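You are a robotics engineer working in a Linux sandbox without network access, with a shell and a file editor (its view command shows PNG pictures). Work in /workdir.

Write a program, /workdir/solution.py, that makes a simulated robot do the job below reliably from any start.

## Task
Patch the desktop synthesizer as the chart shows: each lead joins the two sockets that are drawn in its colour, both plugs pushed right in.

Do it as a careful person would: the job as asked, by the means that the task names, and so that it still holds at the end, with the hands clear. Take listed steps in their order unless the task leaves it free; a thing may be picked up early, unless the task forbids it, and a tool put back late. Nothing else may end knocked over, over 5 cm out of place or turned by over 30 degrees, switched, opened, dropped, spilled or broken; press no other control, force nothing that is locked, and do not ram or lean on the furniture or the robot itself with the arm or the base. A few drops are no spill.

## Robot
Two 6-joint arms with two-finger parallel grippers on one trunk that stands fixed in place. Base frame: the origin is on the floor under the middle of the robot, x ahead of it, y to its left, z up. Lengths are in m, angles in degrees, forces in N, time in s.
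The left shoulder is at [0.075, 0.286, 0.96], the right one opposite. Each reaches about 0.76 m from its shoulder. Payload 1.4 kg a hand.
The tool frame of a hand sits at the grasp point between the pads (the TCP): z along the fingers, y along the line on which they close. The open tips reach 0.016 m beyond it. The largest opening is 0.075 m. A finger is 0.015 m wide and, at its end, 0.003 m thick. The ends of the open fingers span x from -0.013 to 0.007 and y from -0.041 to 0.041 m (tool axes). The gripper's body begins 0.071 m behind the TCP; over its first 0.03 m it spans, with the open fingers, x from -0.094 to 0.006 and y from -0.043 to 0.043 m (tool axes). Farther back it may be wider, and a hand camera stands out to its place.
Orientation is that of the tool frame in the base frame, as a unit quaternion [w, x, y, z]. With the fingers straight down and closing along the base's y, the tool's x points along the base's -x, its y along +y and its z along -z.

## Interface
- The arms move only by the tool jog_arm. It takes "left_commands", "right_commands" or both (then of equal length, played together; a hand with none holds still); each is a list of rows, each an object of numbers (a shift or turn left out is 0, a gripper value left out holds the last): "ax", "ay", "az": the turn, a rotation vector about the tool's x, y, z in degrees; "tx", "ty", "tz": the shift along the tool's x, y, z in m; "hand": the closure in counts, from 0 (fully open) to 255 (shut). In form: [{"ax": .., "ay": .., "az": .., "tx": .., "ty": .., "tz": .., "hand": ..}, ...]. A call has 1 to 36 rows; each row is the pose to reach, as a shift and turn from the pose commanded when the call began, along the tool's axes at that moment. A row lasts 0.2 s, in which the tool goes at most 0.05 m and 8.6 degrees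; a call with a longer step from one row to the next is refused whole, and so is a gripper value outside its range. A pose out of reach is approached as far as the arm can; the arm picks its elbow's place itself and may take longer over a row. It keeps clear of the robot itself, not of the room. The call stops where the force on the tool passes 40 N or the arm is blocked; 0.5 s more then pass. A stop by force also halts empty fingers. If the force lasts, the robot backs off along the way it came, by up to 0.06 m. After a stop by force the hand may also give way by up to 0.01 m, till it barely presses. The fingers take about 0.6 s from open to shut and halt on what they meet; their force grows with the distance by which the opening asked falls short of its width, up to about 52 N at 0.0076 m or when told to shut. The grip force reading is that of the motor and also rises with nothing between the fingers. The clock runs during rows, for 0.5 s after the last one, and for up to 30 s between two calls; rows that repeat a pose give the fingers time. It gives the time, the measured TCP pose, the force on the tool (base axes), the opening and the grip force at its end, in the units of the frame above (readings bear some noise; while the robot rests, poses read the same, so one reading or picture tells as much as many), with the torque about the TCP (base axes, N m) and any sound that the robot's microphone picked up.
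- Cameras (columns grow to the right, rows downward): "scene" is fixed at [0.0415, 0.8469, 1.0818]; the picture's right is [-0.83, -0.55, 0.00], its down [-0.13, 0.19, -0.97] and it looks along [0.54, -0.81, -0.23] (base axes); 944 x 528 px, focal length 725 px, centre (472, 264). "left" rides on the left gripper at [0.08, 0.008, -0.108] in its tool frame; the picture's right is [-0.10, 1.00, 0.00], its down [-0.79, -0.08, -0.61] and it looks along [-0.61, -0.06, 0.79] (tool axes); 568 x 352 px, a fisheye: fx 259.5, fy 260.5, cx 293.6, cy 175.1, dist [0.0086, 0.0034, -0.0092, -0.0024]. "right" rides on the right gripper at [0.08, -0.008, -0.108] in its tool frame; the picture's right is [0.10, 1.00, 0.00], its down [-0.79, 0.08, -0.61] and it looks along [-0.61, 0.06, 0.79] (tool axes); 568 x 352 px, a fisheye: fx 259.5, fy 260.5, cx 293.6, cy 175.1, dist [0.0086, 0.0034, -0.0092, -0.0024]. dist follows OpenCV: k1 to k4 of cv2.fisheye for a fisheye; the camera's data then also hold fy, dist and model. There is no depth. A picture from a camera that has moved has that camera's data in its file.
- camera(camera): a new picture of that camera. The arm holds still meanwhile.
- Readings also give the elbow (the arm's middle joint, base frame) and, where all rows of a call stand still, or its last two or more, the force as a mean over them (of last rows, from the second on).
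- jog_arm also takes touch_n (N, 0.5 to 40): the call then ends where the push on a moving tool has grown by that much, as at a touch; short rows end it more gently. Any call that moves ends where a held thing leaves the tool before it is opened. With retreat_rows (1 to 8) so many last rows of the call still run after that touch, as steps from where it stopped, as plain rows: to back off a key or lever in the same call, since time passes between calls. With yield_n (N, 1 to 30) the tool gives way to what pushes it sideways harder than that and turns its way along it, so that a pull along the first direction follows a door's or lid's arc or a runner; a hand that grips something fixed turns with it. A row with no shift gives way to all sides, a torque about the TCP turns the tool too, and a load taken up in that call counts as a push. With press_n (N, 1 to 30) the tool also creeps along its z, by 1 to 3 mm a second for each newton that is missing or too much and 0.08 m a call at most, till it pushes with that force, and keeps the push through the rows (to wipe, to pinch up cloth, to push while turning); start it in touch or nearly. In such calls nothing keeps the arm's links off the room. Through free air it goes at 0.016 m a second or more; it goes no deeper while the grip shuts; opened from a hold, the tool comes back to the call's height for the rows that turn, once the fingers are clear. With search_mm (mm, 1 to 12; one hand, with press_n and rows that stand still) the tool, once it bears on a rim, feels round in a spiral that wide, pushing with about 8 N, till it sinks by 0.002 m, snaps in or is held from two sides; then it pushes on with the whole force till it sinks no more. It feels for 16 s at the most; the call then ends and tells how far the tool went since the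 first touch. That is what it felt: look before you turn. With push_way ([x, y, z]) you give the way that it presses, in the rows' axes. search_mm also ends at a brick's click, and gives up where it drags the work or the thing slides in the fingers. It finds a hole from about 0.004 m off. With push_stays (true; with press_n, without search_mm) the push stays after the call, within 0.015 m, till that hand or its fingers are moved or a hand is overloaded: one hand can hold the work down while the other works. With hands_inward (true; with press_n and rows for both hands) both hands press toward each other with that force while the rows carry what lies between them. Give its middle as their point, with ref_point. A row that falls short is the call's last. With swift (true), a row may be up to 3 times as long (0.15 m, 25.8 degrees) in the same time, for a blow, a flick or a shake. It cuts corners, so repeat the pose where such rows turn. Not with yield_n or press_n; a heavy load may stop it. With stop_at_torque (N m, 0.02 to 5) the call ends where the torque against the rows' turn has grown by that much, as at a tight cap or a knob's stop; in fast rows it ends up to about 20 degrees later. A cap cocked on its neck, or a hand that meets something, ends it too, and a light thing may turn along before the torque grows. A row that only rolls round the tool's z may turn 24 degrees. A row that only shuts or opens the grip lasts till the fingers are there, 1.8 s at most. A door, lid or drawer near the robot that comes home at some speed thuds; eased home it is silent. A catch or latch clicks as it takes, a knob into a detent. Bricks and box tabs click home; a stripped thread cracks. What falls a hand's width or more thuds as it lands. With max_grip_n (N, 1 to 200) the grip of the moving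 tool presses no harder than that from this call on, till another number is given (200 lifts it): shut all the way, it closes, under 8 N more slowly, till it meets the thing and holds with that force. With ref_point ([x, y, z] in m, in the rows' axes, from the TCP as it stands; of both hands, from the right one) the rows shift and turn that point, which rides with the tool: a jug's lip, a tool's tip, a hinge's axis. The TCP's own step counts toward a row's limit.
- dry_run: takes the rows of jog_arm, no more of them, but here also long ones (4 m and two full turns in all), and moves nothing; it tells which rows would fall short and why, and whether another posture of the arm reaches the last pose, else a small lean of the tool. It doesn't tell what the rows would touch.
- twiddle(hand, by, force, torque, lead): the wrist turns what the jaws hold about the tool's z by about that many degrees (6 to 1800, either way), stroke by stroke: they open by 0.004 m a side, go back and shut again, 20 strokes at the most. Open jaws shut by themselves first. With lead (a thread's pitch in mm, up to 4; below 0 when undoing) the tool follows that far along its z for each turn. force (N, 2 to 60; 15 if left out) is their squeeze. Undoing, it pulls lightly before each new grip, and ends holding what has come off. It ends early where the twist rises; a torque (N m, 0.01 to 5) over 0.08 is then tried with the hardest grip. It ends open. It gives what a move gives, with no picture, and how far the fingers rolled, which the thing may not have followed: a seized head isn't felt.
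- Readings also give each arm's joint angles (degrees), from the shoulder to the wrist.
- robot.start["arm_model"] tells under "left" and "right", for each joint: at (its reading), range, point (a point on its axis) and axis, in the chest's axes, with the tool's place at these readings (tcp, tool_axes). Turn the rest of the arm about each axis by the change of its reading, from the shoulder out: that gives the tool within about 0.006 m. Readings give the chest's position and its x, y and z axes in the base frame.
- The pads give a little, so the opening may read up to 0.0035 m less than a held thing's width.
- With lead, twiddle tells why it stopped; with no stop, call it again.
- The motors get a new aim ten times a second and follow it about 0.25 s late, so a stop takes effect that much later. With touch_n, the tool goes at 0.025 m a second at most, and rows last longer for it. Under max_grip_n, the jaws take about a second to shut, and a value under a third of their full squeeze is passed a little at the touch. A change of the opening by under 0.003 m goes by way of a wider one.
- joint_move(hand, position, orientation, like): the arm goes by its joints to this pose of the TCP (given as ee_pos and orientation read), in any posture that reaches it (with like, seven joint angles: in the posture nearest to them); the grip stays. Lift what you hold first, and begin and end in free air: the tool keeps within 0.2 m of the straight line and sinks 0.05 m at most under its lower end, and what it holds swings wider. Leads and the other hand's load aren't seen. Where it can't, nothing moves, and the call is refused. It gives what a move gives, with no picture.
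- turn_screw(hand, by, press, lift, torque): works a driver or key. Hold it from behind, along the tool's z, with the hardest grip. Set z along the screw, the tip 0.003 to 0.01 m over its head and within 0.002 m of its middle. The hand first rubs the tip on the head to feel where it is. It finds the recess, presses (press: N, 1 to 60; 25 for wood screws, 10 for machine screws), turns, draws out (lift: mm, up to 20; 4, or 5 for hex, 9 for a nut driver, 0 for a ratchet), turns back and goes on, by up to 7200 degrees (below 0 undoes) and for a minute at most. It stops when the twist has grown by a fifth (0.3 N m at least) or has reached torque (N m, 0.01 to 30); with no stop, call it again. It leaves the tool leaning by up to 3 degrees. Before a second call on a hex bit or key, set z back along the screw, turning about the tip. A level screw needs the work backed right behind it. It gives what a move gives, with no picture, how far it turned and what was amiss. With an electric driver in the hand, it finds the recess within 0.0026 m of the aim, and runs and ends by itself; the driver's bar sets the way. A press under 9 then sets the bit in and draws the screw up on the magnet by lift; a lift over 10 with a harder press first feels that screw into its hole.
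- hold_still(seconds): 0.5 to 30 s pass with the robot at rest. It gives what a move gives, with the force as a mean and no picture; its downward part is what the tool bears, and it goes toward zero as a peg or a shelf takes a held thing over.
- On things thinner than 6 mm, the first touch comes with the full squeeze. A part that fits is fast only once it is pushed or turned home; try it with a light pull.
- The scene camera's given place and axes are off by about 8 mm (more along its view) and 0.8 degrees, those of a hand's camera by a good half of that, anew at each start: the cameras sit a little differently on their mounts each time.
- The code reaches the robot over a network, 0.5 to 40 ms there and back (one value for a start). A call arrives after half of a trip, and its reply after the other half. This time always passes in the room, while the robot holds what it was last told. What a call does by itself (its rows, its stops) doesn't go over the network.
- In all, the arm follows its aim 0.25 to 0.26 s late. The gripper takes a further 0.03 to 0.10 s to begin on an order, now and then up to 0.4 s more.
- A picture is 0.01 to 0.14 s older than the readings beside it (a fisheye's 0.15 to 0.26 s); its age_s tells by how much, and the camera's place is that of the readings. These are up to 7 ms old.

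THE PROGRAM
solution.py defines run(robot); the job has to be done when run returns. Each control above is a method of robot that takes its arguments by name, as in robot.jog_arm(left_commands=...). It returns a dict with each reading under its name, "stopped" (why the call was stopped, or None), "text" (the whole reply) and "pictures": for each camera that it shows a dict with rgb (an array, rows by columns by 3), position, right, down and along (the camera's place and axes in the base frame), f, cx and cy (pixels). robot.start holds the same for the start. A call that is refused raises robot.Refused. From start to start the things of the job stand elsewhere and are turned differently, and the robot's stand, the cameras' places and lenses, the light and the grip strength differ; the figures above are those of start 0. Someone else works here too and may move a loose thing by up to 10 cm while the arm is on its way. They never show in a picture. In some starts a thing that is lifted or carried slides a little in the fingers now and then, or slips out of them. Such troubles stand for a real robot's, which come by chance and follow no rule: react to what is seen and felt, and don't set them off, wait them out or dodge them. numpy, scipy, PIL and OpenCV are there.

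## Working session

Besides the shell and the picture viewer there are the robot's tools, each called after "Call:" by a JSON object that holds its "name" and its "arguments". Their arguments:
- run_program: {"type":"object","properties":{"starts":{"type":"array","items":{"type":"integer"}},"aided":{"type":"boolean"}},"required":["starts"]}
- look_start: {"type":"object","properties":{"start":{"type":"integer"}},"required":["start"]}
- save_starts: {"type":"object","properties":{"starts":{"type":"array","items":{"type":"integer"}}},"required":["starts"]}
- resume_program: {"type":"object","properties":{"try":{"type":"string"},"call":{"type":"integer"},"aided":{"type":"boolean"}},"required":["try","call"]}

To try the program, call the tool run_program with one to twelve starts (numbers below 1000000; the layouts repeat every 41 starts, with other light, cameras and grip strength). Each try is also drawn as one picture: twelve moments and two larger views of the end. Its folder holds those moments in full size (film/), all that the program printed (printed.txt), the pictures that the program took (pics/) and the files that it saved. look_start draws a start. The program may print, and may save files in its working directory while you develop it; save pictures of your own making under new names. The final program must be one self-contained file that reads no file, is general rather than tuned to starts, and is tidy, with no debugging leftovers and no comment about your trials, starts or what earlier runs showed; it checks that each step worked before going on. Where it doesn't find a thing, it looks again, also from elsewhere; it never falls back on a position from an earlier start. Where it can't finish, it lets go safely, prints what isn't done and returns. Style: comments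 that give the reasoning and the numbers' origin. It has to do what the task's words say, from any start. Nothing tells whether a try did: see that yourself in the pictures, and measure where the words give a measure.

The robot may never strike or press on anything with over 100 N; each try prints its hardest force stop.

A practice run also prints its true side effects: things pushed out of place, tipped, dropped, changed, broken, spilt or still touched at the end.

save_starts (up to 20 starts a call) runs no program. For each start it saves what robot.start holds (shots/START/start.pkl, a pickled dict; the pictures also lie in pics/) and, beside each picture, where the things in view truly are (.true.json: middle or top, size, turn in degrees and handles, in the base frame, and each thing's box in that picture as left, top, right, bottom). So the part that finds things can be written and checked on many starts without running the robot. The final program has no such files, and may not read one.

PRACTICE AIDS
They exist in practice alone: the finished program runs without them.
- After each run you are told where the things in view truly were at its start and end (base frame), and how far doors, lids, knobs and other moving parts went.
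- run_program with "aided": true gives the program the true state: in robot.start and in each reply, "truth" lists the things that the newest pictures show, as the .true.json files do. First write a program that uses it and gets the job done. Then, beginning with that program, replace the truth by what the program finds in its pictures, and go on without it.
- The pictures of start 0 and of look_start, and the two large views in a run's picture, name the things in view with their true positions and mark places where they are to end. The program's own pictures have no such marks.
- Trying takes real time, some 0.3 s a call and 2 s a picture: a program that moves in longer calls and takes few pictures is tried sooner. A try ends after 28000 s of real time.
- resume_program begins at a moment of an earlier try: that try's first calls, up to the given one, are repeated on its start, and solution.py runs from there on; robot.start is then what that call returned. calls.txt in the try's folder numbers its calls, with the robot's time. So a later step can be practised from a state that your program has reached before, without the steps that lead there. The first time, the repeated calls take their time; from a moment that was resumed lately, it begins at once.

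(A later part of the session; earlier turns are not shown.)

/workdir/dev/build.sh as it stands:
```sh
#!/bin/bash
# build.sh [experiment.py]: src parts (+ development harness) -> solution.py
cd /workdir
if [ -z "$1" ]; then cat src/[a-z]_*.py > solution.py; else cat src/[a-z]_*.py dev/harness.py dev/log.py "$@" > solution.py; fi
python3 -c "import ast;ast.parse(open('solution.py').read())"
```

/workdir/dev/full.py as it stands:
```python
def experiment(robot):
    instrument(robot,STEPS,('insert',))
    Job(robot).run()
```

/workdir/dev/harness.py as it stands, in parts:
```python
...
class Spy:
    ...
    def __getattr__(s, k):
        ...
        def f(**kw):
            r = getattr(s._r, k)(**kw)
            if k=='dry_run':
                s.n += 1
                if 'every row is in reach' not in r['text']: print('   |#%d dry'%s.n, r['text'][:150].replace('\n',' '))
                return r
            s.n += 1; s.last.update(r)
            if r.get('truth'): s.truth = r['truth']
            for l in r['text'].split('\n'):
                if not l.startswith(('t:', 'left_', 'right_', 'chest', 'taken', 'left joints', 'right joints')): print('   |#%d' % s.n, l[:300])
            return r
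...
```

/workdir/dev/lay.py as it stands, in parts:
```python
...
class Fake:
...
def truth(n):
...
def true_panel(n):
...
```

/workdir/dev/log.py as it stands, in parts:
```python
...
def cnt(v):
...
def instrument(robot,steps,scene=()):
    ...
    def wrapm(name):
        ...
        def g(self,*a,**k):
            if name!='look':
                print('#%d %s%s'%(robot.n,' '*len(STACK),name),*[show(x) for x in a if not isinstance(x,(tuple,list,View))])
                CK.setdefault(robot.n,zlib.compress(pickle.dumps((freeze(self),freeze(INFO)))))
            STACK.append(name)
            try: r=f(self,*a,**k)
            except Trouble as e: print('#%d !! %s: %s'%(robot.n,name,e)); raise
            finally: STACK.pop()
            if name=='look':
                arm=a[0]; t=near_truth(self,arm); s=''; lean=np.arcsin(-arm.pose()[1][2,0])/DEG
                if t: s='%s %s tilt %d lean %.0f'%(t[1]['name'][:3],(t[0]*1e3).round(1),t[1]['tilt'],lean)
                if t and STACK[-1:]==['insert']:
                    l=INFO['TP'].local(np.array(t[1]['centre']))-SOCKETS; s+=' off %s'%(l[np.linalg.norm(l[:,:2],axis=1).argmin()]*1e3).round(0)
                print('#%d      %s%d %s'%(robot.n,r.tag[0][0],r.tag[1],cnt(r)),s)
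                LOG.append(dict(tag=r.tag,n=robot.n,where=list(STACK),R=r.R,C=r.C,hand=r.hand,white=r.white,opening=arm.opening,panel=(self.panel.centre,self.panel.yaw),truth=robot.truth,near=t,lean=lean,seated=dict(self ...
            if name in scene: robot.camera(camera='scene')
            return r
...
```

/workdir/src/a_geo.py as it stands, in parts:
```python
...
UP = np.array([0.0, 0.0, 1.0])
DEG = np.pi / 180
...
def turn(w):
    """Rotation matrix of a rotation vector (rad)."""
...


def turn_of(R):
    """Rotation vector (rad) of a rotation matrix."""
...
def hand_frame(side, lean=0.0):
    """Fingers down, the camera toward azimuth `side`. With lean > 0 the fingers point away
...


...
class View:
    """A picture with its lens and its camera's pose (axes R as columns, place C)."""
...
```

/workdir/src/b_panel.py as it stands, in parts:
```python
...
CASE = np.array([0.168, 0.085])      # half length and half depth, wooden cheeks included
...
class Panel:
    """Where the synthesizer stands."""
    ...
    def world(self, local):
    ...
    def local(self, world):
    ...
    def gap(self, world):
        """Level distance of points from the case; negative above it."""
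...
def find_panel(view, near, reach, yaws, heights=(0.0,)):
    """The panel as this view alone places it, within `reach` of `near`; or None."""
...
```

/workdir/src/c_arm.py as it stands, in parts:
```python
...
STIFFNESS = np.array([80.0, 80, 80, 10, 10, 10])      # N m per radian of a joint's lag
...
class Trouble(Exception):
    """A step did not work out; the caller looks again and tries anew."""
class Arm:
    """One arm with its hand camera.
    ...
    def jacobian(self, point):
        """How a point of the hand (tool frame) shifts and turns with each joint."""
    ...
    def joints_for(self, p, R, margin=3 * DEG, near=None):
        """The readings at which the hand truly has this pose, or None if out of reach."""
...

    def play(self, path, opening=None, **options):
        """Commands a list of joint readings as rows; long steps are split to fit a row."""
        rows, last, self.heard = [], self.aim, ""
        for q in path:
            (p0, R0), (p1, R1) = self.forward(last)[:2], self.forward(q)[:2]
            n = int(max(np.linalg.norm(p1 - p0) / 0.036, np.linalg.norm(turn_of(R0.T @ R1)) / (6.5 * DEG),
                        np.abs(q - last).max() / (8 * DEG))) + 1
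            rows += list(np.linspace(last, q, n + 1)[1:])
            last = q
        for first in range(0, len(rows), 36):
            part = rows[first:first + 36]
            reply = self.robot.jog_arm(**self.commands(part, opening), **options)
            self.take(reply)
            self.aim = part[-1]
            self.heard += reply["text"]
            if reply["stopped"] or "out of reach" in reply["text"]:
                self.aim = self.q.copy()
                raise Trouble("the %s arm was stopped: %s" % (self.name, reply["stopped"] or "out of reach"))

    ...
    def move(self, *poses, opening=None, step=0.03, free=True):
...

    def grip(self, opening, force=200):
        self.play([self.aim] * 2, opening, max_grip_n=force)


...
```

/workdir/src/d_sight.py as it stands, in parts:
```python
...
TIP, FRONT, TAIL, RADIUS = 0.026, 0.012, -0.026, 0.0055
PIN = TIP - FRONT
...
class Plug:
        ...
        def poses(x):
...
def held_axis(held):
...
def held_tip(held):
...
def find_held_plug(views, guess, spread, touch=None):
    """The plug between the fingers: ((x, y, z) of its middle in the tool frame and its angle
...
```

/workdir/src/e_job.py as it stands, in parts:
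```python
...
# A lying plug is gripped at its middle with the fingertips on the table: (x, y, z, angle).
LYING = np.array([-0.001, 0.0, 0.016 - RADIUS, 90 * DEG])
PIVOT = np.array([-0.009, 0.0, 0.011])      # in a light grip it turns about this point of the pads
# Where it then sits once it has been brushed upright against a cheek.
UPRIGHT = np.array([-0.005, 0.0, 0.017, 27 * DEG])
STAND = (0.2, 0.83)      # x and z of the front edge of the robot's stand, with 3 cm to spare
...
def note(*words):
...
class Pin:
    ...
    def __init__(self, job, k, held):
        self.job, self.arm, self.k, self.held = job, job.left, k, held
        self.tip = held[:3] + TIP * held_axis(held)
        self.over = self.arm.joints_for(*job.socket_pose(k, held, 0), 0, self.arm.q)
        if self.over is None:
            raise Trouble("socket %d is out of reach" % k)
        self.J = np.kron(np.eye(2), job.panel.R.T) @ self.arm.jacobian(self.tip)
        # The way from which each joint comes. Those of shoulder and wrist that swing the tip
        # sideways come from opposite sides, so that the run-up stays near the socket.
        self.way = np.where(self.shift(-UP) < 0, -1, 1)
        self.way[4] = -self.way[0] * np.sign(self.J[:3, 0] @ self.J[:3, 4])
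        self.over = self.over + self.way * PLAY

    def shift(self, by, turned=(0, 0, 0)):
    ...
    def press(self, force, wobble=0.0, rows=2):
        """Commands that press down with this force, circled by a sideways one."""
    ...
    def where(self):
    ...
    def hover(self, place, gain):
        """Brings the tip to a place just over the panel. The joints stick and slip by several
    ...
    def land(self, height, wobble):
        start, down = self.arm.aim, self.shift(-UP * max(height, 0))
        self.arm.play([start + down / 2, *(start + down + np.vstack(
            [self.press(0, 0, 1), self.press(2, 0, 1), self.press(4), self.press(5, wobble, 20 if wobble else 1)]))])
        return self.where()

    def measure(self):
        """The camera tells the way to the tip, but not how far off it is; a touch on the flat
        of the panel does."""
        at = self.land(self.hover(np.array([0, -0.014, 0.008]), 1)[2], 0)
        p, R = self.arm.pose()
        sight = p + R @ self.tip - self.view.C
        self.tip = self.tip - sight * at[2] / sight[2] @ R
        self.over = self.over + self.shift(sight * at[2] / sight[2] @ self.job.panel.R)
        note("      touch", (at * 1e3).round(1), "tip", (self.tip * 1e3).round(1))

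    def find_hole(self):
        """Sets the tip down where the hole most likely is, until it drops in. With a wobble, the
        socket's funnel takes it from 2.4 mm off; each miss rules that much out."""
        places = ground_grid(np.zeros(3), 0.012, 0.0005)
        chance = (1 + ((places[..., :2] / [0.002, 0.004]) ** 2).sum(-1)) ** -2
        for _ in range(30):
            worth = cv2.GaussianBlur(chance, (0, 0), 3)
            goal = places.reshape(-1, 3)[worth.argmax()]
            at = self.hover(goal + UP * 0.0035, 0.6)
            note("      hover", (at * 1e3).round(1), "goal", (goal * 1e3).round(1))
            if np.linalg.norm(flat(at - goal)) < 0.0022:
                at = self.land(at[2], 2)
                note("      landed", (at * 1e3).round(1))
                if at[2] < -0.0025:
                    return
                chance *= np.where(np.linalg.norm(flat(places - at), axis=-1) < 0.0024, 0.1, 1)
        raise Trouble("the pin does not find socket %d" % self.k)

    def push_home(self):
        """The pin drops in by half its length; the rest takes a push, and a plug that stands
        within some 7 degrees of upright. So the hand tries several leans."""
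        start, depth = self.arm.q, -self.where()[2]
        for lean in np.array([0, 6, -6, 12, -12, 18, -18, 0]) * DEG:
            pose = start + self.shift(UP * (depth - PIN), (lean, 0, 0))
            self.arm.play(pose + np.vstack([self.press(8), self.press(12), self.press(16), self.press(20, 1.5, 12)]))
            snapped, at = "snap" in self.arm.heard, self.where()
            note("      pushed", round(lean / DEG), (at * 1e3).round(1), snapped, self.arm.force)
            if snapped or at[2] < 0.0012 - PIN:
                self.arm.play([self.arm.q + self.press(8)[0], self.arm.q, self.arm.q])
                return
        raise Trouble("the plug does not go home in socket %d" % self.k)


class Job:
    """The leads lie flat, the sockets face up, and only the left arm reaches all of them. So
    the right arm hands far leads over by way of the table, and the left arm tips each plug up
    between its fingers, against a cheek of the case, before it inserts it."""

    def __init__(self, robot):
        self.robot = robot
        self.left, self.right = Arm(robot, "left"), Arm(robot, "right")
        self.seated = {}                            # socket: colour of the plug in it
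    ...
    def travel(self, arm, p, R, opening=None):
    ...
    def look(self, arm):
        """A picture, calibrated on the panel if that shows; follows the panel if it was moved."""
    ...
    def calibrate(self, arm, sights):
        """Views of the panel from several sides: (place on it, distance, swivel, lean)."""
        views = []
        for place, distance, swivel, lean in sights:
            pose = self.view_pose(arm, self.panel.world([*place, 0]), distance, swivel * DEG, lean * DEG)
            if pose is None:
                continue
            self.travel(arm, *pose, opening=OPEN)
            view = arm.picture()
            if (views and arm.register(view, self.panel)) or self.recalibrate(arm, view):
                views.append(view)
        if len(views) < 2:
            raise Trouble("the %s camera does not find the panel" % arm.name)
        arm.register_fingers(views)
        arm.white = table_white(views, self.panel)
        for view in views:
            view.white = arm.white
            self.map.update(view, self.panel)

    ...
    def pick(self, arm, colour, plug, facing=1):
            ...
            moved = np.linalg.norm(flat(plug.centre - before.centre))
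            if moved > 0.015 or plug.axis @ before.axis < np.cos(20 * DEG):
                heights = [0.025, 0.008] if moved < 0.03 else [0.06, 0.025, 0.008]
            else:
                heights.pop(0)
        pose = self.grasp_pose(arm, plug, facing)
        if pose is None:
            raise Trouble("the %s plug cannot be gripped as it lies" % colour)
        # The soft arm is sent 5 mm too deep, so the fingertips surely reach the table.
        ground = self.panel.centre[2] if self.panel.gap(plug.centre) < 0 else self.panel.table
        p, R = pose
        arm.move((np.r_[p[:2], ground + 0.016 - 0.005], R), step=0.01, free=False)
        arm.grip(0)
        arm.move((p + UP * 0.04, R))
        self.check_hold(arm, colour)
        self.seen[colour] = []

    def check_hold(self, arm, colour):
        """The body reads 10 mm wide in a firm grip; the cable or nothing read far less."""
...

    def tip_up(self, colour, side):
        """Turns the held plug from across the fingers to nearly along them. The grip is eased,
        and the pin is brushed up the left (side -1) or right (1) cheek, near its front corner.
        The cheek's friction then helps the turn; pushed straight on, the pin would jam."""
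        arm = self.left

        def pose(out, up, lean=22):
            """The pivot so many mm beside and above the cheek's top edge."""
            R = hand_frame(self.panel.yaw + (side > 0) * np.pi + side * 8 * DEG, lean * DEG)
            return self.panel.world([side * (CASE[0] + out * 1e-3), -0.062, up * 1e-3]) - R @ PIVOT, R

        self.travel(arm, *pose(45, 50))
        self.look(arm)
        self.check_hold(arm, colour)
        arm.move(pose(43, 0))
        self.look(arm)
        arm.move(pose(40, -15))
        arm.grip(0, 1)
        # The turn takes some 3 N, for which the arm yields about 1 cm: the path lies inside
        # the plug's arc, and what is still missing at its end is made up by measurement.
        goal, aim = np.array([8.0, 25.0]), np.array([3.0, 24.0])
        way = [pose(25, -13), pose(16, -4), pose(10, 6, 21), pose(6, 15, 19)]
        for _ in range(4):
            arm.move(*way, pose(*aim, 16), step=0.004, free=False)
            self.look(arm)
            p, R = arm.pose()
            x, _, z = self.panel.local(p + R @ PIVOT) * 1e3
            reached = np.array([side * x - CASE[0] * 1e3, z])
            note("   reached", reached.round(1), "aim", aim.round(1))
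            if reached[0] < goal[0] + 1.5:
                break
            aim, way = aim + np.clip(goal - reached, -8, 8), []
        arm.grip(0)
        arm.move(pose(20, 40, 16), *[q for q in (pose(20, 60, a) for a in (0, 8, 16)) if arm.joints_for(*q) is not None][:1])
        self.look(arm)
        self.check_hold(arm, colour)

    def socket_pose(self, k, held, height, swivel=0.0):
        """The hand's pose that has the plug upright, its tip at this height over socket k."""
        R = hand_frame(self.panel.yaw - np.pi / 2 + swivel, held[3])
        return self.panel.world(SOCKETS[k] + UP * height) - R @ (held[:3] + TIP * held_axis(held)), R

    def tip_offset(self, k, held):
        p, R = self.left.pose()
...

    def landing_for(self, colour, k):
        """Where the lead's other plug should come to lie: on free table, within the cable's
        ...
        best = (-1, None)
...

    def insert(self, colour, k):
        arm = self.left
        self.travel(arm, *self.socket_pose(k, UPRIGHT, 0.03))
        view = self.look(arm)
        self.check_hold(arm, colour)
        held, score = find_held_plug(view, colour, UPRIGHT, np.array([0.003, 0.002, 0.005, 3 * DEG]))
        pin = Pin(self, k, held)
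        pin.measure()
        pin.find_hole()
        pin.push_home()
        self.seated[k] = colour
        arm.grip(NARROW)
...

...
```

```bash
cd /workdir; python3 - <<'EOF'
s=open('src/e_job.py').read()
# --- constants
s=s.replace("LYING = np.array([-0.001, 0.0, 0.016 - RADIUS, 90 * DEG])","LYING = np.array([0.001, 0.0, 0.016 - RADIUS, 90 * DEG])")
s=s.replace("UPRIGHT = np.array([-0.005, 0.0, 0.017, 27 * DEG])","UPRIGHT = np.array([-0.005, 0.0, 0.016, 27 * DEG])\nSPREAD = np.array([0.008, 0.0015, 0.008, 20 * DEG])\nFINGERTIP = np.array([0.007, 0.0, 0.016])")
# --- pick
a=s.index("        # The soft arm is sent 5 mm too deep"); b=s.index("        arm.grip(0)\n        arm.move((p + UP * 0.04, R))")
s=s[:a]+'''        # The pads take the body near their ends. Where that is at the ground, the soft arm is
        # sent 5 mm too deep, so that the fingertips surely reach it.
        ground = self.panel.centre[2] if self.panel.gap(plug.centre) < 0 else self.panel.table
        ends = (plug.centre - 0.009 * plug.axis)[2] - 0.009
        p, R = pose
        arm.move((np.r_[p[:2], FINGERTIP[2] + (ends if ends > ground + 0.003 else ground - 0.005)], R),
                 step=0.01, free=False)
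'''+s[b:]
# --- tip_up
a=s.index("    def tip_up(self"); b=s.index("    def socket_pose")
s=s[:a]+'''    def tip_up(self, colour, side):
        """Turns the held plug from across the fingers to nearly along them. The grip is eased,
        the pin's tip is set against the left (side -1) or right (1) cheek, and the hand rolls
        over it until the fingers meet the cheek too. That stop fixes the plug's angle."""
        arm = self.left

        def pose(out, up, lean):
            """The pivot so many mm beside and above the cheek's top edge, near its front."""
            R = hand_frame(self.panel.yaw + (side > 0) * np.pi + side * 8 * DEG, lean * DEG)
            return self.panel.world([side * (CASE[0] + out * 1e-3), -0.058, up * 1e-3]) - R @ PIVOT, R

        self.travel(arm, *pose(45, 50, 22))
        self.look(arm)
        self.check_hold(arm, colour)
        arm.move(pose(43, 0, 22))
        self.look(arm)
        arm.move(pose(40, -18, 22))
        arm.grip(0, 1)
        # The turn takes 3 N across the pin; twice that keeps its tip from sliding up the cheek.
        push = self.panel.R[:, 0] * -side * 7 @ arm.jacobian(FINGERTIP)[:3] / STIFFNESS
        path = [arm.joints_for(*pose(31, -18, 22), 0, arm.q)] * 5
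        for q in arm.path([pose(31, -18, 22), pose(28, -13, 17), pose(23, -8, 9), pose(16, -4, 0)], 0.003)[3:]:
            path.append(q)
        arm.play([q + push * min(1, (i + 1) / 7) for i, q in enumerate(path + path[-1:] * 4)])
        self.look(arm)
        p, R = arm.pose()
        x, _, z = self.panel.local(p + R @ PIVOT) * 1e3
        note("   reached", np.round([side * x - CASE[0] * 1e3, z], 1), arm.force)
        arm.grip(0)
        arm.move(pose(24, -2, 0), pose(30, 35, 8), step=0.015)
        view = self.look(arm)
        self.check_hold(arm, colour)
        return find_held_plug([view], UPRIGHT, SPREAD)[0]

'''+s[b:]
a=s.index("    def tip_offset"); b=s.index("    def landing_for")
s=s[:a]+s[b:]
s=s.replace("R @ (held[:3] + TIP * held_axis(held)), R","R @ held_tip(held), R")
s=s.replace("self.tip = held[:3] + TIP * held_axis(held)","self.tip = held_tip(held)")
s=s.replace('''        self.travel(arm, *self.socket_pose(k, UPRIGHT, 0.03))
        view = self.look(arm)
        self.check_hold(arm, colour)
        held, score = find_held_plug(view, colour, UPRIGHT, np.array([0.003, 0.002, 0.005, 3 * DEG]))
''','''        views = []
        for height in (0.055, 0.03):
            self.travel(arm, *self.socket_pose(k, UPRIGHT, height))
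            views.append(self.look(arm))
        self.check_hold(arm, colour)
        held, score = find_held_plug(views, UPRIGHT, SPREAD)
        arm.move(self.socket_pose(k, held, 0.025))
''')
s=s.replace("at = self.land(self.hover(np.array([0, -0.014, 0.008]), 1)[2], 0)","at = self.land(self.hover(np.array([0, 0.014 if self.k > 7 else -0.014, 0.008]), 1)[2], 0)")
s=s.replace("((places[..., :2] / [0.002, 0.004]) ** 2)","((places[..., :2] / [0.002, 0.003]) ** 2)")
s=s.replace("        for _ in range(30):\n            worth","        for _ in range(14):\n            worth")
s=s.replace('''                if at[2] < -0.0025:
                    return
''','''                if at[2] < -0.0025:
                    return at
''')
a=s.index("    def push_home(self"); b=s.index("class Job:")
s=s[:a]+'''    def ease(self):
        self.arm.play([self.arm.q + self.press(8)[0], self.arm.q, self.arm.q])

    def grip_higher(self):
        """Leaves the plug standing in the socket and takes it 7 mm farther up."""
        arm = self.arm
        self.ease()
        p, R = arm.pose()
        arm.grip(0.017)
        arm.move((p + UP * 0.007, R), free=False)
        arm.grip(0)
        self.tip = (p + R @ self.tip - arm.pose()[0]) @ arm.pose()[1]

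    def push_home(self, at):
        """The pin drops in by half its length; the rest takes a push, and a plug that stands
        within some 7 degrees of upright. So the hand tries several leans."""
        upright = self.arm.pose()[1]
        for lean in np.array([0, 0, 6, -6, 12, -12, 0]) * DEG:
            turned = turn_of(upright @ self.arm.pose()[1].T) @ self.job.panel.R + [lean, 0, 0]
            pose = self.arm.q + self.shift(-UP * (PIN + at[2]), turned)
            self.arm.play(pose + np.vstack([self.press(8), self.press(12), self.press(16), self.press(20, 1.5, 12)]))
            snapped, at = "snap" in self.arm.heard, self.where()
            note("      pushed", round(lean / DEG), (at * 1e3).round(1), snapped, self.arm.force)
            if snapped or at[2] < 0.0012 - PIN:
                return self.ease()
            if at[2] + (self.arm.pose()[1] @ (FINGERTIP - self.tip))[2] < 0.002:     # fingers on the panel
                self.grip_higher()
        raise Trouble("the plug does not go home in socket %d" % self.k)


'''+s[b:]
s=s.replace('''        pin.find_hole()
        pin.push_home()
''','''        pin.push_home(pin.find_hole())
''')
open('src/e_job.py','w').write(s)
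s=open('dev/log.py').read()
s=s.replace("if t and STACK[-1:]==['insert']:","if t and STACK[-1:]==['insert'] and 0:")
s=s.replace("print('#%d      %s%d %s'%(robot.n,r.tag[0][0],r.tag[1],cnt(r)),s)","print('#%d      %s%d %s'%(robot.n,r.tag[0][0],r.tag[1],cnt(r)),s,'@'+STACK[-1][:3] if STACK else '')")
open('dev/log.py','w').write(s)
EOF
cat > dev/q.sh <<'EOF'
#!/bin/bash
# q.sh RUN [first [count]]: the logs without most of the looks
for d in /workdir/runs/$1*; do echo "== $(basename $d)"; cut -c1-${W:-130} $d/printed.txt | grep -v '^ *$' | grep -v -E '^(red|yellow|green|blue|purple) \[|dry |^  File|^    (try|return|raise|r=|self\.|arm\.|reply|job\.)|^chart|heard: snap|hover' | awk '/@(ins|pic|ove|tip)$/ && !/OFF/ {last=$0; next} {if (last!="" && ($0 ~ /held|reached|tip_up|!!/)) print last; last=""; print}' | tail -n +${2:-1} | head -n ${3:-90}; done
EOF
chmod +x dev/q.sh; dev/build.sh dev/full.py
```

```text
(no output)
```

Call:
{"name": "run_program", "arguments": {"starts": [4,2], "aided": true}}

```text
start 4: the program ran to its end; ended at 160 s after 88 calls; force stops 0; side effects: pat purple a is still touched; pat purple lead is still touched; picture: runs/036_start4/film.png
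truly, at the start (base frame, m): red patch lead middle [0.564, -0.066, 0.743]; red patch plug middle [0.387, -0.076, 0.745], turned -82.0 degrees; red patch plug middle [0.742, -0.055, 0.745], turned 98.0 degrees; blue patch lead middle [0.595, -0.186, 0.743]; blue patch plug middle [0.417, -0.185, 0.745], turned -85.0 degrees; blue patch plug middle [0.773, -0.185, 0.745], turned 94.0 degrees; green patch lead middle [0.586, -0.114, 0.743]; green patch plug middle [0.409, -0.137, 0.745], turned -78.0 degrees; green patch plug middle [0.762, -0.091, 0.745], turned 101.0 degrees; yellow patch lead middle [0.586, -0.227, 0.743]; yellow patch plug middle [0.408, -0.23, 0.745], turned -85.0 degrees; yellow patch plug middle [0.764, -0.225, 0.745], turned 95.0 degrees; purple patch lead middle [0.595, -0.263, 0.743]; purple patch plug middle [0.417, -0.26, 0.745], turned -86.0 degrees; purple patch plug middle [0.773, -0.267, 0.745], turned 93.0 degrees; desktop synthesizer middle [0.558, 0.303, 0.767], turned -101.0 degrees
truly, at the end (base frame, m): red patch lead middle [0.564, -0.065, 0.743]; red patch plug middle [0.387, -0.076, 0.745], turned -86.0 degrees; red patch plug middle [0.742, -0.055, 0.745], turned 93.0 degrees; blue patch lead middle [0.595, -0.186, 0.743]; blue patch plug middle [0.417, -0.185, 0.745], turned -85.0 degrees; blue patch plug middle [0.773, -0.185, 0.745], turned 94.0 degrees; green patch lead middle [0.586, -0.114, 0.743]; green patch plug middle [0.409, -0.137, 0.745], turned -79.0 degrees; green patch plug middle [0.762, -0.091, 0.745], turned 100.0 degrees; yellow patch lead middle [0.586, -0.227, 0.743]; yellow patch plug middle [0.408, -0.23, 0.745], turned -85.0 degrees; yellow patch plug middle [0.764, -0.225, 0.745], turned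 95.0 degrees; purple patch lead middle [0.552, 0.393, 0.798]; purple patch plug middle [0.589, 0.429, 0.794], turned -101.0 degrees; purple patch plug middle [0.42, 0.44, 0.751], turned 90.0 degrees; desktop synthesizer middle [0.558, 0.303, 0.767], turned -101.0 degrees

start 2: the program ran to its end; ended at 105 s after 65 calls; force stops 0; side effects: pat purple a is still touched; picture: runs/036_start2/film.png
truly, at the start (base frame, m): red patch lead middle [0.517, -0.058, 0.743]; red patch plug middle [0.346, -0.006, 0.745], turned -102.0 degrees; red patch plug middle [0.687, -0.109, 0.745], turned 77.0 degrees; blue patch lead middle [0.545, -0.185, 0.743]; blue patch plug middle [0.367, -0.185, 0.745], turned -85.0 degrees; blue patch plug middle [0.723, -0.185, 0.745], turned 94.0 degrees; green patch lead middle [0.545, -0.21, 0.743]; green patch plug middle [0.367, -0.21, 0.745], turned -84.0 degrees; green patch plug middle [0.723, -0.21, 0.745], turned 94.0 degrees; yellow patch lead middle [0.545, -0.235, 0.743]; yellow patch plug middle [0.367, -0.235, 0.745], turned -84.0 degrees; yellow patch plug middle [0.723, -0.235, 0.745], turned 95.0 degrees; purple patch lead middle [0.545, -0.26, 0.743]; purple patch plug middle [0.367, -0.26, 0.745], turned -84.0 degrees; purple patch plug middle [0.723, -0.26, 0.745], turned 95.0 degrees; desktop synthesizer middle [0.558, 0.255, 0.767], turned -86.0 degrees
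truly, at the end (base frame, m): red patch lead middle [0.516, -0.058, 0.743]; red patch plug middle [0.346, -0.006, 0.745], turned -104.0 degrees; red patch plug middle [0.687, -0.109, 0.745], turned 73.0 degrees; blue patch lead middle [0.545, -0.185, 0.743]; blue patch plug middle [0.367, -0.185, 0.745], turned -85.0 degrees; blue patch plug middle [0.723, -0.185, 0.745], turned 94.0 degrees; green patch lead middle [0.545, -0.21, 0.743]; green patch plug middle [0.367, -0.21, 0.745], turned -84.0 degrees; green patch plug middle [0.723, -0.21, 0.745], turned 94.0 degrees; yellow patch lead middle [0.545, -0.235, 0.743]; yellow patch plug middle [0.367, -0.235, 0.745], turned -84.0 degrees; yellow patch plug middle [0.723, -0.235, 0.745], turned 95.0 degrees; purple patch lead middle [0.572, -0.056, 0.753]; purple patch plug middle [0.512, 0.056, 0.754], turned -161.0 degrees; purple patch plug middle [0.724, -0.054, 0.746], turned -75.0 degrees; desktop synthesizer middle [0.558, 0.255, 0.767], turned -86.0 degrees
```

```bash
cd /workdir; dev/q.sh 036
```

```text
== 036_start2
#20 overview right [ 0.3  -0.15]
#22 patch purple
#23  stage right purple [ 0.352 -0.244]/-177 1
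#23   pick right purple [ 0.352 -0.244]/-177 1
#36   lay right purple 0.335 [ 0.627 -0.     0.742]
#45  pick left purple [0.42  0.075]/180
#54      l8 - pur [-0.6 -0.1 20.3] tilt 90 lean -0 @pic
#58  tip_up purple 1
#63      l10 18/18 9/9 h0 pur [ 1.9  2.  11.3] tilt 71 lean 22 @tip
#65 !! tip_up: the left arm cannot reach [0.514 0.09  0.789]
#65 !! patch: the left arm cannot reach [0.514 0.09  0.789]
tip_up(colour, 1)
    for q in arm.path([pose(31, -18, 22), pose(28, -13, 17), pose(23, -8, 9), pose(16, -4, 0)], 0.003)[3:]:
    path += self.line(path[-1], p, R, step)
<run_path>.Trouble: the left arm cannot reach [0.514 0.09  0.789]
calls 65
== 036_start4
#20 overview right [ 0.3  -0.15]
#22 patch purple
#23  stage right purple [ 0.393 -0.256]/179 1
#23   pick right purple [ 0.393 -0.256]/179 1
#36   lay right purple 0.335 [ 0.612 -0.     0.75 ]
#45  pick left purple [0.405 0.075]/180
#54      l8 - pur [-0.5 -0.  18.5] tilt 90 lean 0 @pic
#58  tip_up purple 1
#67      l11 18/18 17/17 h1 pur [-7.3  1.9 15.5] tilt 34 lean 0 @tip
   reached [ 16.5 -13. ] [-4.8 -2.6 -3.6]
#70      l12 18/18 12/12 h2 pur [-8.2  1.5 16.9] tilt 27 lean 7 @tip
      held [-6.1  0.  14.3] 32.5 score 0.62
#70  lay left purple 0.25 [0.386 0.474 0.756]
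#74  insert purple 0
#78      l14 24/25 59/59 h15 pur [-6.3  0.4 16. ] tilt 7 lean 27 @ins
      held [-6.2 -0.1 14.4] 32.7 score 0.76
      touch [  2.8 -15.6   0.4] tip [ 7.5 -0.1 37. ]
      landed [-0.1 -0.7 -8.3]
   |#88 stops so far: 1
   |#88 stopped in row 18 (left hand): the arm was blocked; the commanded pose is now the measured one
#88 !! insert: the left arm was stopped: stopped in row 18 (left hand): the arm was blocked; the commanded pose is now the measure
#88 !! patch: the left arm was stopped: stopped in row 18 (left hand): the arm was blocked; the commanded pose is now the measured
e
    q0,a0=arm.q.copy(),arm.aim.copy(); r=play(arm,path,opening,**o)
<run_path>.Trouble: the left arm was stopped: stopped in row 18 (left hand): the arm was blocked; the commanded pose is now the me
calls 88
```

```bash
cd /workdir; tail -12 runs/036_start4/printed.txt | cut -c1-200 | head -8; cd dev; cat > t_reach.py <<'EOF'
from lay import *
A=Arm(Fake(0),'left'); print(A.limits/DEG)
def pose(P,side,out,up,lean,sw,y=-.058):
    R=hand_frame(P.yaw+(side>0)*np.pi+side*sw*DEG,lean*DEG); return P.world([side*(CASE[0]+out*1e-3),y,up*1e-3])-R@PIVOT,R
for side in (1,-1):
  for sw in (0,8,16,24):
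    M=[]
    for n in range(41):
        P=true_panel(n); m=[]
        for a in ((45,50,22),(40,-18,22),(16,-4,0),(30,35,8)):
            q=A.joints_for(*pose(P,side,*a,sw),-1)
            m.append(np.minimum(q-A.limits[:,0],A.limits[:,1]-q)/DEG if q is not None else np.full(6,-99))
        M.append(m)
    M=np.array(M); print(side,sw,'min margin per joint',M.min((0,1)).round(0),'layouts under 4:',(M.min(2)<4).sum(0))
EOF
python3 t_reach.py
```

```text
   |#88 stopped in row 18 (left hand): the arm was blocked; the commanded pose is now the measured one
#88 !! insert: the left arm was stopped: stopped in row 18 (left hand): the arm was blocked; the commanded pose is now the measured one
#88 !! patch: the left arm was stopped: stopped in row 18 (left hand): the arm was blocked; the commanded pose is now the measured one
e
    self.arm.play(pose + np.vstack([self.press(8), self.press(12), self.press(16), self.press(20, 1.5, 12)]))
  File "solution.py", line 1441, in play2
    q0,a0=arm.q.copy(),arm.aim.copy(); r=play(arm,path,opening,**o)
  File "solution.py", line 499, in play
[[-148.  173.]
 [ -88.  118.]
 [   2.  175.]
 [ -88.   88.]
 [   2.  178.]
 [-118.  118.]]Traceback (most recent call last):
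  File "/workdir/dev/t_reach.py", line 9, in <module>
    P=true_panel(n); m=[]
  File "/workdir/dev/lay.py", line 13, in true_panel
    sy=[t for t in truth(n) if 'synth' in t['name']][0]; return Panel([*sy['centre'][:2],.7815],sy['yaw']*DEG)
       ~~~~~~~~~~~~~~~~~~~~~~~~~~~~~~~~~~~~~~~~~~~~~^^^
IndexError: list index out of range
```

```bash
cd /workdir/dev; cat >> lay.py <<'EOF'
def all_panels():
    import os
    f='/workdir/tmp/panels.pkl'
    if not os.path.exists(f):
        out=[]
        for n in range(41):
            try: P=true_panel(n)
            except IndexError:
                P=find_panel(View(Fake(n).start['pictures']['scene']),np.array([0.58,0.2,0.78]),0.35,np.arange(-150,-29,5)*DEG)
            out.append((P.centre[:2],P.yaw))
        pickle.dump(out,open(f,'wb'))
    return [Panel([*c,.7815],y) for c,y in pickle.load(open(f,'rb'))]
EOF
sed -i 's/for n in range(41):/for P in all_panels():/; s/P=true_panel(n); m=\[\]/m=[]/' t_reach.py; python3 t_reach.py | tail -8
```

```text
1 0 min margin per joint [-99. -99. -99. -99. -99. -99.] layouts under 4: [3 0 9 8]
1 8 min margin per joint [-99. -99. -99. -99. -99. -99.] layouts under 4: [ 0  0 10  8]
1 16 min margin per joint [-99. -99. -99. -99. -99. -99.] layouts under 4: [ 0  0 11  8]
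1 24 min margin per joint [-99. -99. -99. -99. -99. -99.] layouts under 4: [ 0  0 11  8]
-1 0 min margin per joint [-99. -99. -99. -99. -99. -99.] layouts under 4: [0 0 4 2]
-1 8 min margin per joint [-99. -99. -99. -99. -99. -99.] layouts under 4: [0 0 4 2]
-1 16 min margin per joint [-99. -99. -99. -99. -99. -99.] layouts under 4: [0 0 5 2]
-1 24 min margin per joint [-99. -99. -99. -99. -99. -99.] layouts under 4: [0 0 5 2]
```

```bash
cd /workdir/dev; cat > t_reach2.py <<'EOF'
from lay import *
A=Arm(Fake(0),'left')
def pose(P,side,out,up,lean,sw,y=-.058):
    R=hand_frame(P.yaw+(side>0)*np.pi+side*sw*DEG,lean*DEG); return P.world([side*(CASE[0]+out*1e-3),y,up*1e-3])-R@PIVOT,R
np.set_printoptions(precision=0)
for n,P in enumerate(all_panels()):
  for side in (1,-1):
    p,R=pose(P,side,16,-4,0,8); q=A.joints_for(p,R,4*DEG)
    if q is None:
        q=A.joints_for(p,R,-1); print(n,side,(P.centre[:2]*1e3),round(P.yaw/DEG),'r %.3f'%np.linalg.norm((p-A.points[0])[:2]),None if q is None else q/DEG)
for z in (.756,.79,.85):
  print(z,[(r,None if (q:=A.joints_for(np.r_[.075+r,.286,z],hand_frame(np.pi),-1)) is None else (q[1:4]/DEG).round().tolist()) for r in (.3,.4,.45,.5,.52,.55)])
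EOF
python3 t_reach2.py
```

```text
2 1 [558. 255.] -86 r 0.504 None
4 -1 [558. 303.] -101 r 0.509 None
7 1 [569. 305.] -72 r 0.538 None
8 1 [519. 236.] -75 r 0.511 None
11 1 [554. 209.] -81 r 0.537 None
14 -1 [565. 282.] -102 r 0.511 None
16 -1 [527. 325.] -107 r 0.507 None
23 1 [526. 203.] -77 r 0.528 None
25 1 [558. 304.] -67 r 0.543 None
27 1 [538. 211.] -87 r 0.504 None
29 1 [547. 193.] -84 r 0.531 None
33 1 [513. 209.] -78 r 0.511 None
34 -1 [532. 292.] -114 r 0.520 None
40 1 [511. 200.] -74 r 0.526 None
0.756 [(0.3, [37.0, 111.0, 32.0]), (0.4, [55.0, 77.0, 49.0]), (0.45, [68.0, 50.0, 62.0]), (0.5, None), (0.52, None), (0.55, None)]
0.79 [(0.3, [32.0, 109.0, 39.0]), (0.4, [51.0, 75.0, 54.0]), (0.45, [65.0, 47.0, 67.0]), (0.5, None), (0.52, None), (0.55, None)]
0.85 [(0.3, [25.0, 104.0, 51.0]), (0.4, [47.0, 69.0, 65.0]), (0.45, [64.0, 36.0, 80.0]), (0.5, None), (0.52, None), (0.55, None)]
```

```bash
cd /workdir; python3 - <<'EOF'
s=open('src/c_arm.py').read()
s=s.replace('''    def play(self, path, opening=None, **options):
        """Commands a list of joint readings as rows; long steps are split to fit a row."""''','''    def play(self, path, opening=None, pressing=False, **options):
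        """Commands a list of joint readings as rows; long steps are split to fit a row. An arm
        that is `pressing` may be stopped as blocked, which only ends the press."""''')
s=s.replace('''            if reply["stopped"] or "out of reach" in reply["text"]:
                self.aim = self.q.copy()
''','''            if pressing and not reply["stopped"]:
                continue
            if reply["stopped"] or "out of reach" in reply["text"]:
                self.aim = self.q.copy()
                if pressing:
                    return
''')
open('src/c_arm.py','w').write(s)
s=open('src/e_job.py').read()
s=s.replace("self.press(5, wobble, 20 if wobble else 1)]))])","self.press(5, wobble, 20 if wobble else 1)]))], pressing=True)")
s=s.replace("self.press(20, 1.5, 12)]))\n","self.press(20, 1.5, 12)]), pressing=True)\n")
s=s.replace("self.arm.play([self.arm.q + self.press(8)[0], self.arm.q, self.arm.q])","self.arm.play([self.arm.q] * 2, pressing=True)")
a=s.index("        def pose(out, up, lean):"); b=s.index("        self.look(arm)\n        p, R = arm.pose()\n        x, _, z")
s=s[:a]+'''        def poses(tilt):
            """The pivot's way: so many mm beside and above the cheek's top edge, and the hand's
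            lean. A cheek that is far off is reached with the fingers tilted along it."""
            for out, up, lean in ((45, 50, 22), (43, 0, 22), (40, -17, 22), (31, -17, 22), (28, -11, 16),
                                  (23, -5, 6), (16, 0, -5), (26, 0, -5), (30, 35, 8)):
                R = hand_frame(self.panel.yaw + (side > 0) * np.pi + side * 8 * DEG, lean * DEG)
                R = turn(self.panel.R[:, 0] * tilt) @ R
                yield self.panel.world([side * (CASE[0] + out * 1e-3), -0.058, up * 1e-3]) - R @ PIVOT, R

        for tilt in np.arange(0, 41, 5) * DEG:
            way = list(poses(tilt))
            if all(arm.joints_for(p + 0.02 * self.panel.R[:, 1], R) is not None for p, R in way):
                break
        note("   tilt", round(tilt / DEG))
        self.travel(arm, *way[0])
        self.look(arm)
        self.check_hold(arm, colour)
        arm.move(way[1])
        self.look(arm)
        arm.move(way[2])
        arm.grip(0, 1)
        # The turn takes 3 N across the pin; twice that keeps its tip from sliding up the cheek.
        push = self.panel.R[:, 0] * -side * 7 @ arm.jacobian(FINGERTIP)[:3] / STIFFNESS
        path = arm.path(way[3:7], 0.003)
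        path = path[:3] + path[3:4] * 4 + path[4:] + path[-1:] * 4
        arm.play([q + push * min(1, (i + 1) / 7) for i, q in enumerate(path)], pressing=True)
'''+s[b:]
s=s.replace("arm.move(pose(24, -2, 0), pose(30, 35, 8), step=0.015)","arm.move(*way[7:], step=0.015)")
s=s.replace('''    def grip(self, opening, force=200):
        self.play([self.aim] * 2, opening, max_grip_n=force)''','''XX''')
open('src/e_job.py','w').write(s)
s=open('src/c_arm.py').read()
s=s.replace("self.play([self.aim] * 2, opening, max_grip_n=force)","self.play([self.aim] * 2, opening, pressing=True, max_grip_n=force)")
open('src/c_arm.py','w').write(s)
EOF
dev/build.sh dev/full.py
```

```text
(no output)
```

Call:
{"name": "run_program", "arguments": {"starts": [4,2], "aided": true}}

```text
start 4: the program ran to its end; ended at 353 s after 215 calls; force stops 0; side effects: none; picture: runs/037_start4/film.png
truly, at the start (base frame, m): red patch lead middle [0.564, -0.066, 0.743]; red patch plug middle [0.387, -0.076, 0.745], turned -82.0 degrees; red patch plug middle [0.742, -0.055, 0.745], turned 98.0 degrees; blue patch lead middle [0.595, -0.186, 0.743]; blue patch plug middle [0.417, -0.185, 0.745], turned -85.0 degrees; blue patch plug middle [0.773, -0.185, 0.745], turned 94.0 degrees; green patch lead middle [0.586, -0.114, 0.743]; green patch plug middle [0.409, -0.137, 0.745], turned -78.0 degrees; green patch plug middle [0.762, -0.091, 0.745], turned 101.0 degrees; yellow patch lead middle [0.586, -0.227, 0.743]; yellow patch plug middle [0.408, -0.23, 0.745], turned -85.0 degrees; yellow patch plug middle [0.764, -0.225, 0.745], turned 95.0 degrees; purple patch lead middle [0.595, -0.263, 0.743]; purple patch plug middle [0.417, -0.26, 0.745], turned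 -86.0 degrees; purple patch plug middle [0.773, -0.267, 0.745], turned 93.0 degrees; desktop synthesizer middle [0.558, 0.303, 0.767], turned -101.0 degrees
truly, at the end (base frame, m): red patch lead middle [0.635, 0.412, 0.812]; red patch plug middle [0.582, 0.393, 0.795], turned -14.0 degrees; red patch plug middle [0.543, 0.469, 0.789], turned -95.0 degrees; blue patch lead middle [0.595, -0.186, 0.743]; blue patch plug middle [0.417, -0.185, 0.745], turned -85.0 degrees; blue patch plug middle [0.773, -0.185, 0.745], turned 94.0 degrees; green patch lead middle [0.586, -0.114, 0.743]; green patch plug middle [0.409, -0.137, 0.745], turned -79.0 degrees; green patch plug middle [0.762, -0.091, 0.745], turned 100.0 degrees; yellow patch lead middle [0.586, -0.227, 0.743]; yellow patch plug middle [0.408, -0.23, 0.745], turned -85.0 degrees; yellow patch plug middle [0.764, -0.225, 0.745], turned 95.0 degrees; purple patch lead middle [0.645, 0.424, 0.797]; purple patch plug middle [0.709, 0.474, 0.746], turned -117.0 degrees; purple patch plug middle [0.534, 0.439, 0.794], turned 84.0 degrees; desktop synthesizer middle [0.557, 0.303, 0.767], turned -100.0 degrees

start 2: the program ran to its end; ended at 184 s after 121 calls; force stops 0; side effects: none; picture: runs/037_start2/film.png
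truly, at the start (base frame, m): red patch lead middle [0.517, -0.058, 0.743]; red patch plug middle [0.346, -0.006, 0.745], turned -102.0 degrees; red patch plug middle [0.687, -0.109, 0.745], turned 77.0 degrees; blue patch lead middle [0.545, -0.185, 0.743]; blue patch plug middle [0.367, -0.185, 0.745], turned -85.0 degrees; blue patch plug middle [0.723, -0.185, 0.745], turned 94.0 degrees; green patch lead middle [0.545, -0.21, 0.743]; green patch plug middle [0.367, -0.21, 0.745], turned -84.0 degrees; green patch plug middle [0.723, -0.21, 0.745], turned 94.0 degrees; yellow patch lead middle [0.545, -0.235, 0.743]; yellow patch plug middle [0.367, -0.235, 0.745], turned -84.0 degrees; yellow patch plug middle [0.723, -0.235, 0.745], turned 95.0 degrees; purple patch lead middle [0.545, -0.26, 0.743]; purple patch plug middle [0.367, -0.26, 0.745], turned -84.0 degrees; purple patch plug middle [0.723, -0.26, 0.745], turned 95.0 degrees; desktop synthesizer middle [0.558, 0.255, 0.767], turned -86.0 degrees
truly, at the end (base frame, m): red patch lead middle [0.517, -0.059, 0.743]; red patch plug middle [0.346, -0.006, 0.745], turned -108.0 degrees; red patch plug middle [0.687, -0.11, 0.745], turned 71.0 degrees; blue patch lead middle [0.545, -0.185, 0.743]; blue patch plug middle [0.367, -0.185, 0.745], turned -85.0 degrees; blue patch plug middle [0.723, -0.185, 0.745], turned 94.0 degrees; green patch lead middle [0.545, -0.21, 0.743]; green patch plug middle [0.367, -0.21, 0.745], turned -84.0 degrees; green patch plug middle [0.723, -0.21, 0.745], turned 94.0 degrees; yellow patch lead middle [0.545, -0.235, 0.743]; yellow patch plug middle [0.367, -0.235, 0.745], turned -84.0 degrees; yellow patch plug middle [0.723, -0.235, 0.745], turned 95.0 degrees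; purple patch lead middle [0.545, 0.4, 0.804]; purple patch plug middle [0.557, 0.385, 0.794], turned 2.0 degrees; purple patch plug middle [0.451, 0.424, 0.745], turned 143.0 degrees; desktop synthesizer middle [0.558, 0.255, 0.767], turned -86.0 degrees
```

```bash
cd /workdir; dev/q.sh 037 6
```

```text
== 037_start2
#45  pick left purple [0.42  0.075]/180
#54      l8 - pur [-3.2 -1.7 19.3] tilt 72 lean -0 @pic
#58  tip_up purple 1
   tilt 15
#67      l11 18/18 17/18 h3 pur [-8.3  1.7 15.4] tilt 39 lean -3 @tip
   reached [ 16.5 -16.7] [-4.5 -0.4 -3. ]
#70      l12 18/18 12/12 h2 pur [-8.8  1.4 16.3] tilt 28 lean 9 @tip
      held [-7.2  0.1 13. ] 33.7 score 0.29
#70  lay left purple 0.25 [0.372 0.263 0.747]
#74  insert purple 0
#78      l14 25/27 58/59 h13 pur [-8.4  0.1 16.6] tilt 7 lean 27 @ins
      held [-9. -0. 16.] 33.0 score 0.55
      touch [  0.  -14.5  -0.8] tip [ 5.9  0.  36.3]
      landed [-0.1  0.1 -7. ]
      pushed 0 [ -0.    0.  -13.6] True [-0.8 -0.3 19.1]
#94  overview left [0.372 0.263 0.747]
#97  pick left purple [0.414 0.298]/-144
#106      l24 - pur [-1.8  0.9 21.6] tilt 64 lean -0 @pic
#110  tip_up purple -1.0
   tilt 0
#114      l26 16/18 9/11 h2 pur [ 0.7 -0.9  9.9] tilt 43 lean 22 @tip
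   |#117 stopped in row 16 (left hand): the held thing left the tool; the commanded pose is now the measured one
#118      l27 16/18 0/17 h0 OFF pur [ 5.6 33.3 30.2] tilt 89 lean -1 @tip
   reached [ 18.1 -17.2] [ 4.3  1.9 -1.2]
#121      l28 17/18 16/17 h2 pur [20.8 34.7 81.1] tilt 90 lean 7 @tip
#121 !! tip_up: the left hand does not hold the purple plug
#121 !! patch: the left hand does not hold the purple plug
atch(colour)
<run_path>.Trouble: the left hand does not hold the purple plug
calls 121
== 037_start4
#45  pick left purple [0.405 0.075]/180
#54      l8 - pur [-0.2 -2.3 19.7] tilt 90 lean -0 @pic
#58  tip_up purple 1
   tilt 0
#67      l11 18/18 17/18 h2 pur [-8.9  1.4 18.6] tilt 35 lean -5 @tip
   reached [16.6 -7.9] [-5.8 -2.1 -1.8]
#70      l12 18/18 12/12 h1 pur [-8.7  2.1 19.1] tilt 22 lean 8 @tip
      held [-8.4 -0.  18.5] 29.6 score 0.57
#70  lay left purple 0.25 [0.386 0.474 0.756]
#74  insert purple 0
#78      l14 24/25 57/59 h14 pur [-8.4  0.2 18.3] tilt 2 lean 28 @ins
      held [-7.8 -0.4 17.9] 54.0 score 0.64
      touch [  3.6 -18.5  -2.9] tip [19.5  0.6 19.6]
      landed [-0.9 -1.2 -0.5]
      landed [ 0.1  1.2 -0.6]
      landed [ 1.3 -2.3 -0.8]
      landed [ 2.1  2.3 -0.7]
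#103      l26 6/21 51/57 h2 OFF pur [-11.4   1.4  18.6] tilt 27 lean 54 @ins
      landed [ 0.3  2.2 -2.5]
   |#104 stops so far: 1
   |#104 stopped in row 19 (left hand): the arm was blocked (hand on something outside); the commanded pose is now the measured on
      pushed 0 [ -1.8  -7.9 -12.4] False [0.2 0.9 1.2]
   |#106 stops so far: 1
   |#107 stops so far: 1
   |#108 stops so far: 1
   |#109 stops so far: 1
   |#110 stops so far: 2
   |#110 stopped in row 20 (left hand): the arm was blocked (hand on something outside); the commanded pose is now the measured on
      pushed 0 [  3.8 -10.3 -13.3] False [0.5 0.2 1.2]
   |#112 stops so far: 2
   |#113 stops so far: 2
   |#114 stops so far: 2
#116  overview left [0.386 0.474 0.756]
   |#117 stops so far: 2
#119  pick left purple [0.385 0.438]/136
   |#121 stops so far: 2
   |#124 stops so far: 2
   |#127 stops so far: 2
   |#130 stops so far: 2
   |#131 stops so far: 2
   |#132 stops so far: 2
#132  tip_up purple -1.0
   tilt 15
   |#133 stops so far: 2
   |#134 stops so far: 2
   |#136 stops so far: 2
   |#138 stops so far: 2
   |#139 stops so far: 2
   |#140 stops so far: 2
#141      l36 18/18 22/22 h3 pur [-9.5 -2.4 17.8] tilt 41 lean -2 @tip
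   reached [ 16.6 -15.5] [-2.3  2.7 -2.3]
   |#142 stops so far: 2
   |#143 stops so far: 2
#144      l37 18/18 16/16 h3 pur [-10.1  -2.6  18. ] tilt 31 lean 9 @tip
      held [-7.1 -0.2 14.6] 34.7 score 0.49
#144  insert purple 8
   |#145 stops so far: 2
   |#147 stops so far: 2
#148      l39 29/30 70/70 h15 pur [-10.9   0.1  18. ] tilt 10 lean 27 @ins
      held [-7.1 -0.1 14.8] 33.1 score 0.72
   |#149 stops so far: 2
   |#150 stops so far: 2
   |#152 stops so far: 2
      touch [ 1.1 13.6  0.5] tip [ 6.7 -0.2 37.5]
   |#154 stops so far: 2
   |#156 stops so far: 2
      landed [ 0.3 -0.5 -7.3]
   |#158 stops so far: 2
#159      l44 5/18 55/56 h3 OFF pur [-16.1   3.3  16.5] tilt 3 lean 33 @ins
      pushed 0 [  3.6  -5.2 -17.9] True [-0.3  0.4 18.9]
   |#160 stops so far: 2
   |#161 stops so far: 2
   |#162 stops so far: 2
#164 patch red
#165  pick left red [ 0.361 -0.075]/-177
   |#167 stops so far: 2
   |#170 stops so far: 2
   |#173 stops so far: 2
   |#176 stops so far: 2
   |#177 stops so far: 2
   |#178 stops so far: 2
#178  tip_up red 1
   tilt 0
   |#179 stops so far: 2
   |#181 stops so far: 2
   |#183 stops so far: 2
   |#184 stops so far: 2
   |#185 stops so far: 2
#186      l51 18/18 17/18 h2 red [-9.9 -0.7 12.5] tilt 44 lean -5 @tip
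   reached [16.6 -8. ] [-5.7 -1.3 -1.8]
```

```bash
cd /workdir; sed -i "s/'taken', 'left joints'/'taken', 'stops so far', 'left joints'/" dev/harness.py; sed -i 's/heard: snap|hover/heard: snap|hover|stops so far/' dev/q.sh; dev/q.sh 037_start4 58 30; cd dev; python3 hv.py 037_start4 10 12 13 14 37 39
```

```text
== 037_start4
      touch [  0.2 -15.7   0.2] tip [ 5.5 -0.3 32.2]
      landed [ 0.4 -0.2 -7. ]
   |#207 stopped in row 18 (left hand): the arm was blocked (hand on something outside); the commanded pose is now the measured on
      pushed 0 [  0.4  -0.3 -12.6] True [-0.7  0.9  3.7]
#213  overview left [0.492 0.576 0.756]
#215      l61 13/17 43/44 h9  @ove
#215 !! patch: no red plug found that can be gripped
all last):
    Job(robot).run()
<run_path>.Trouble: no red plug found that can be gripped
calls 215
```

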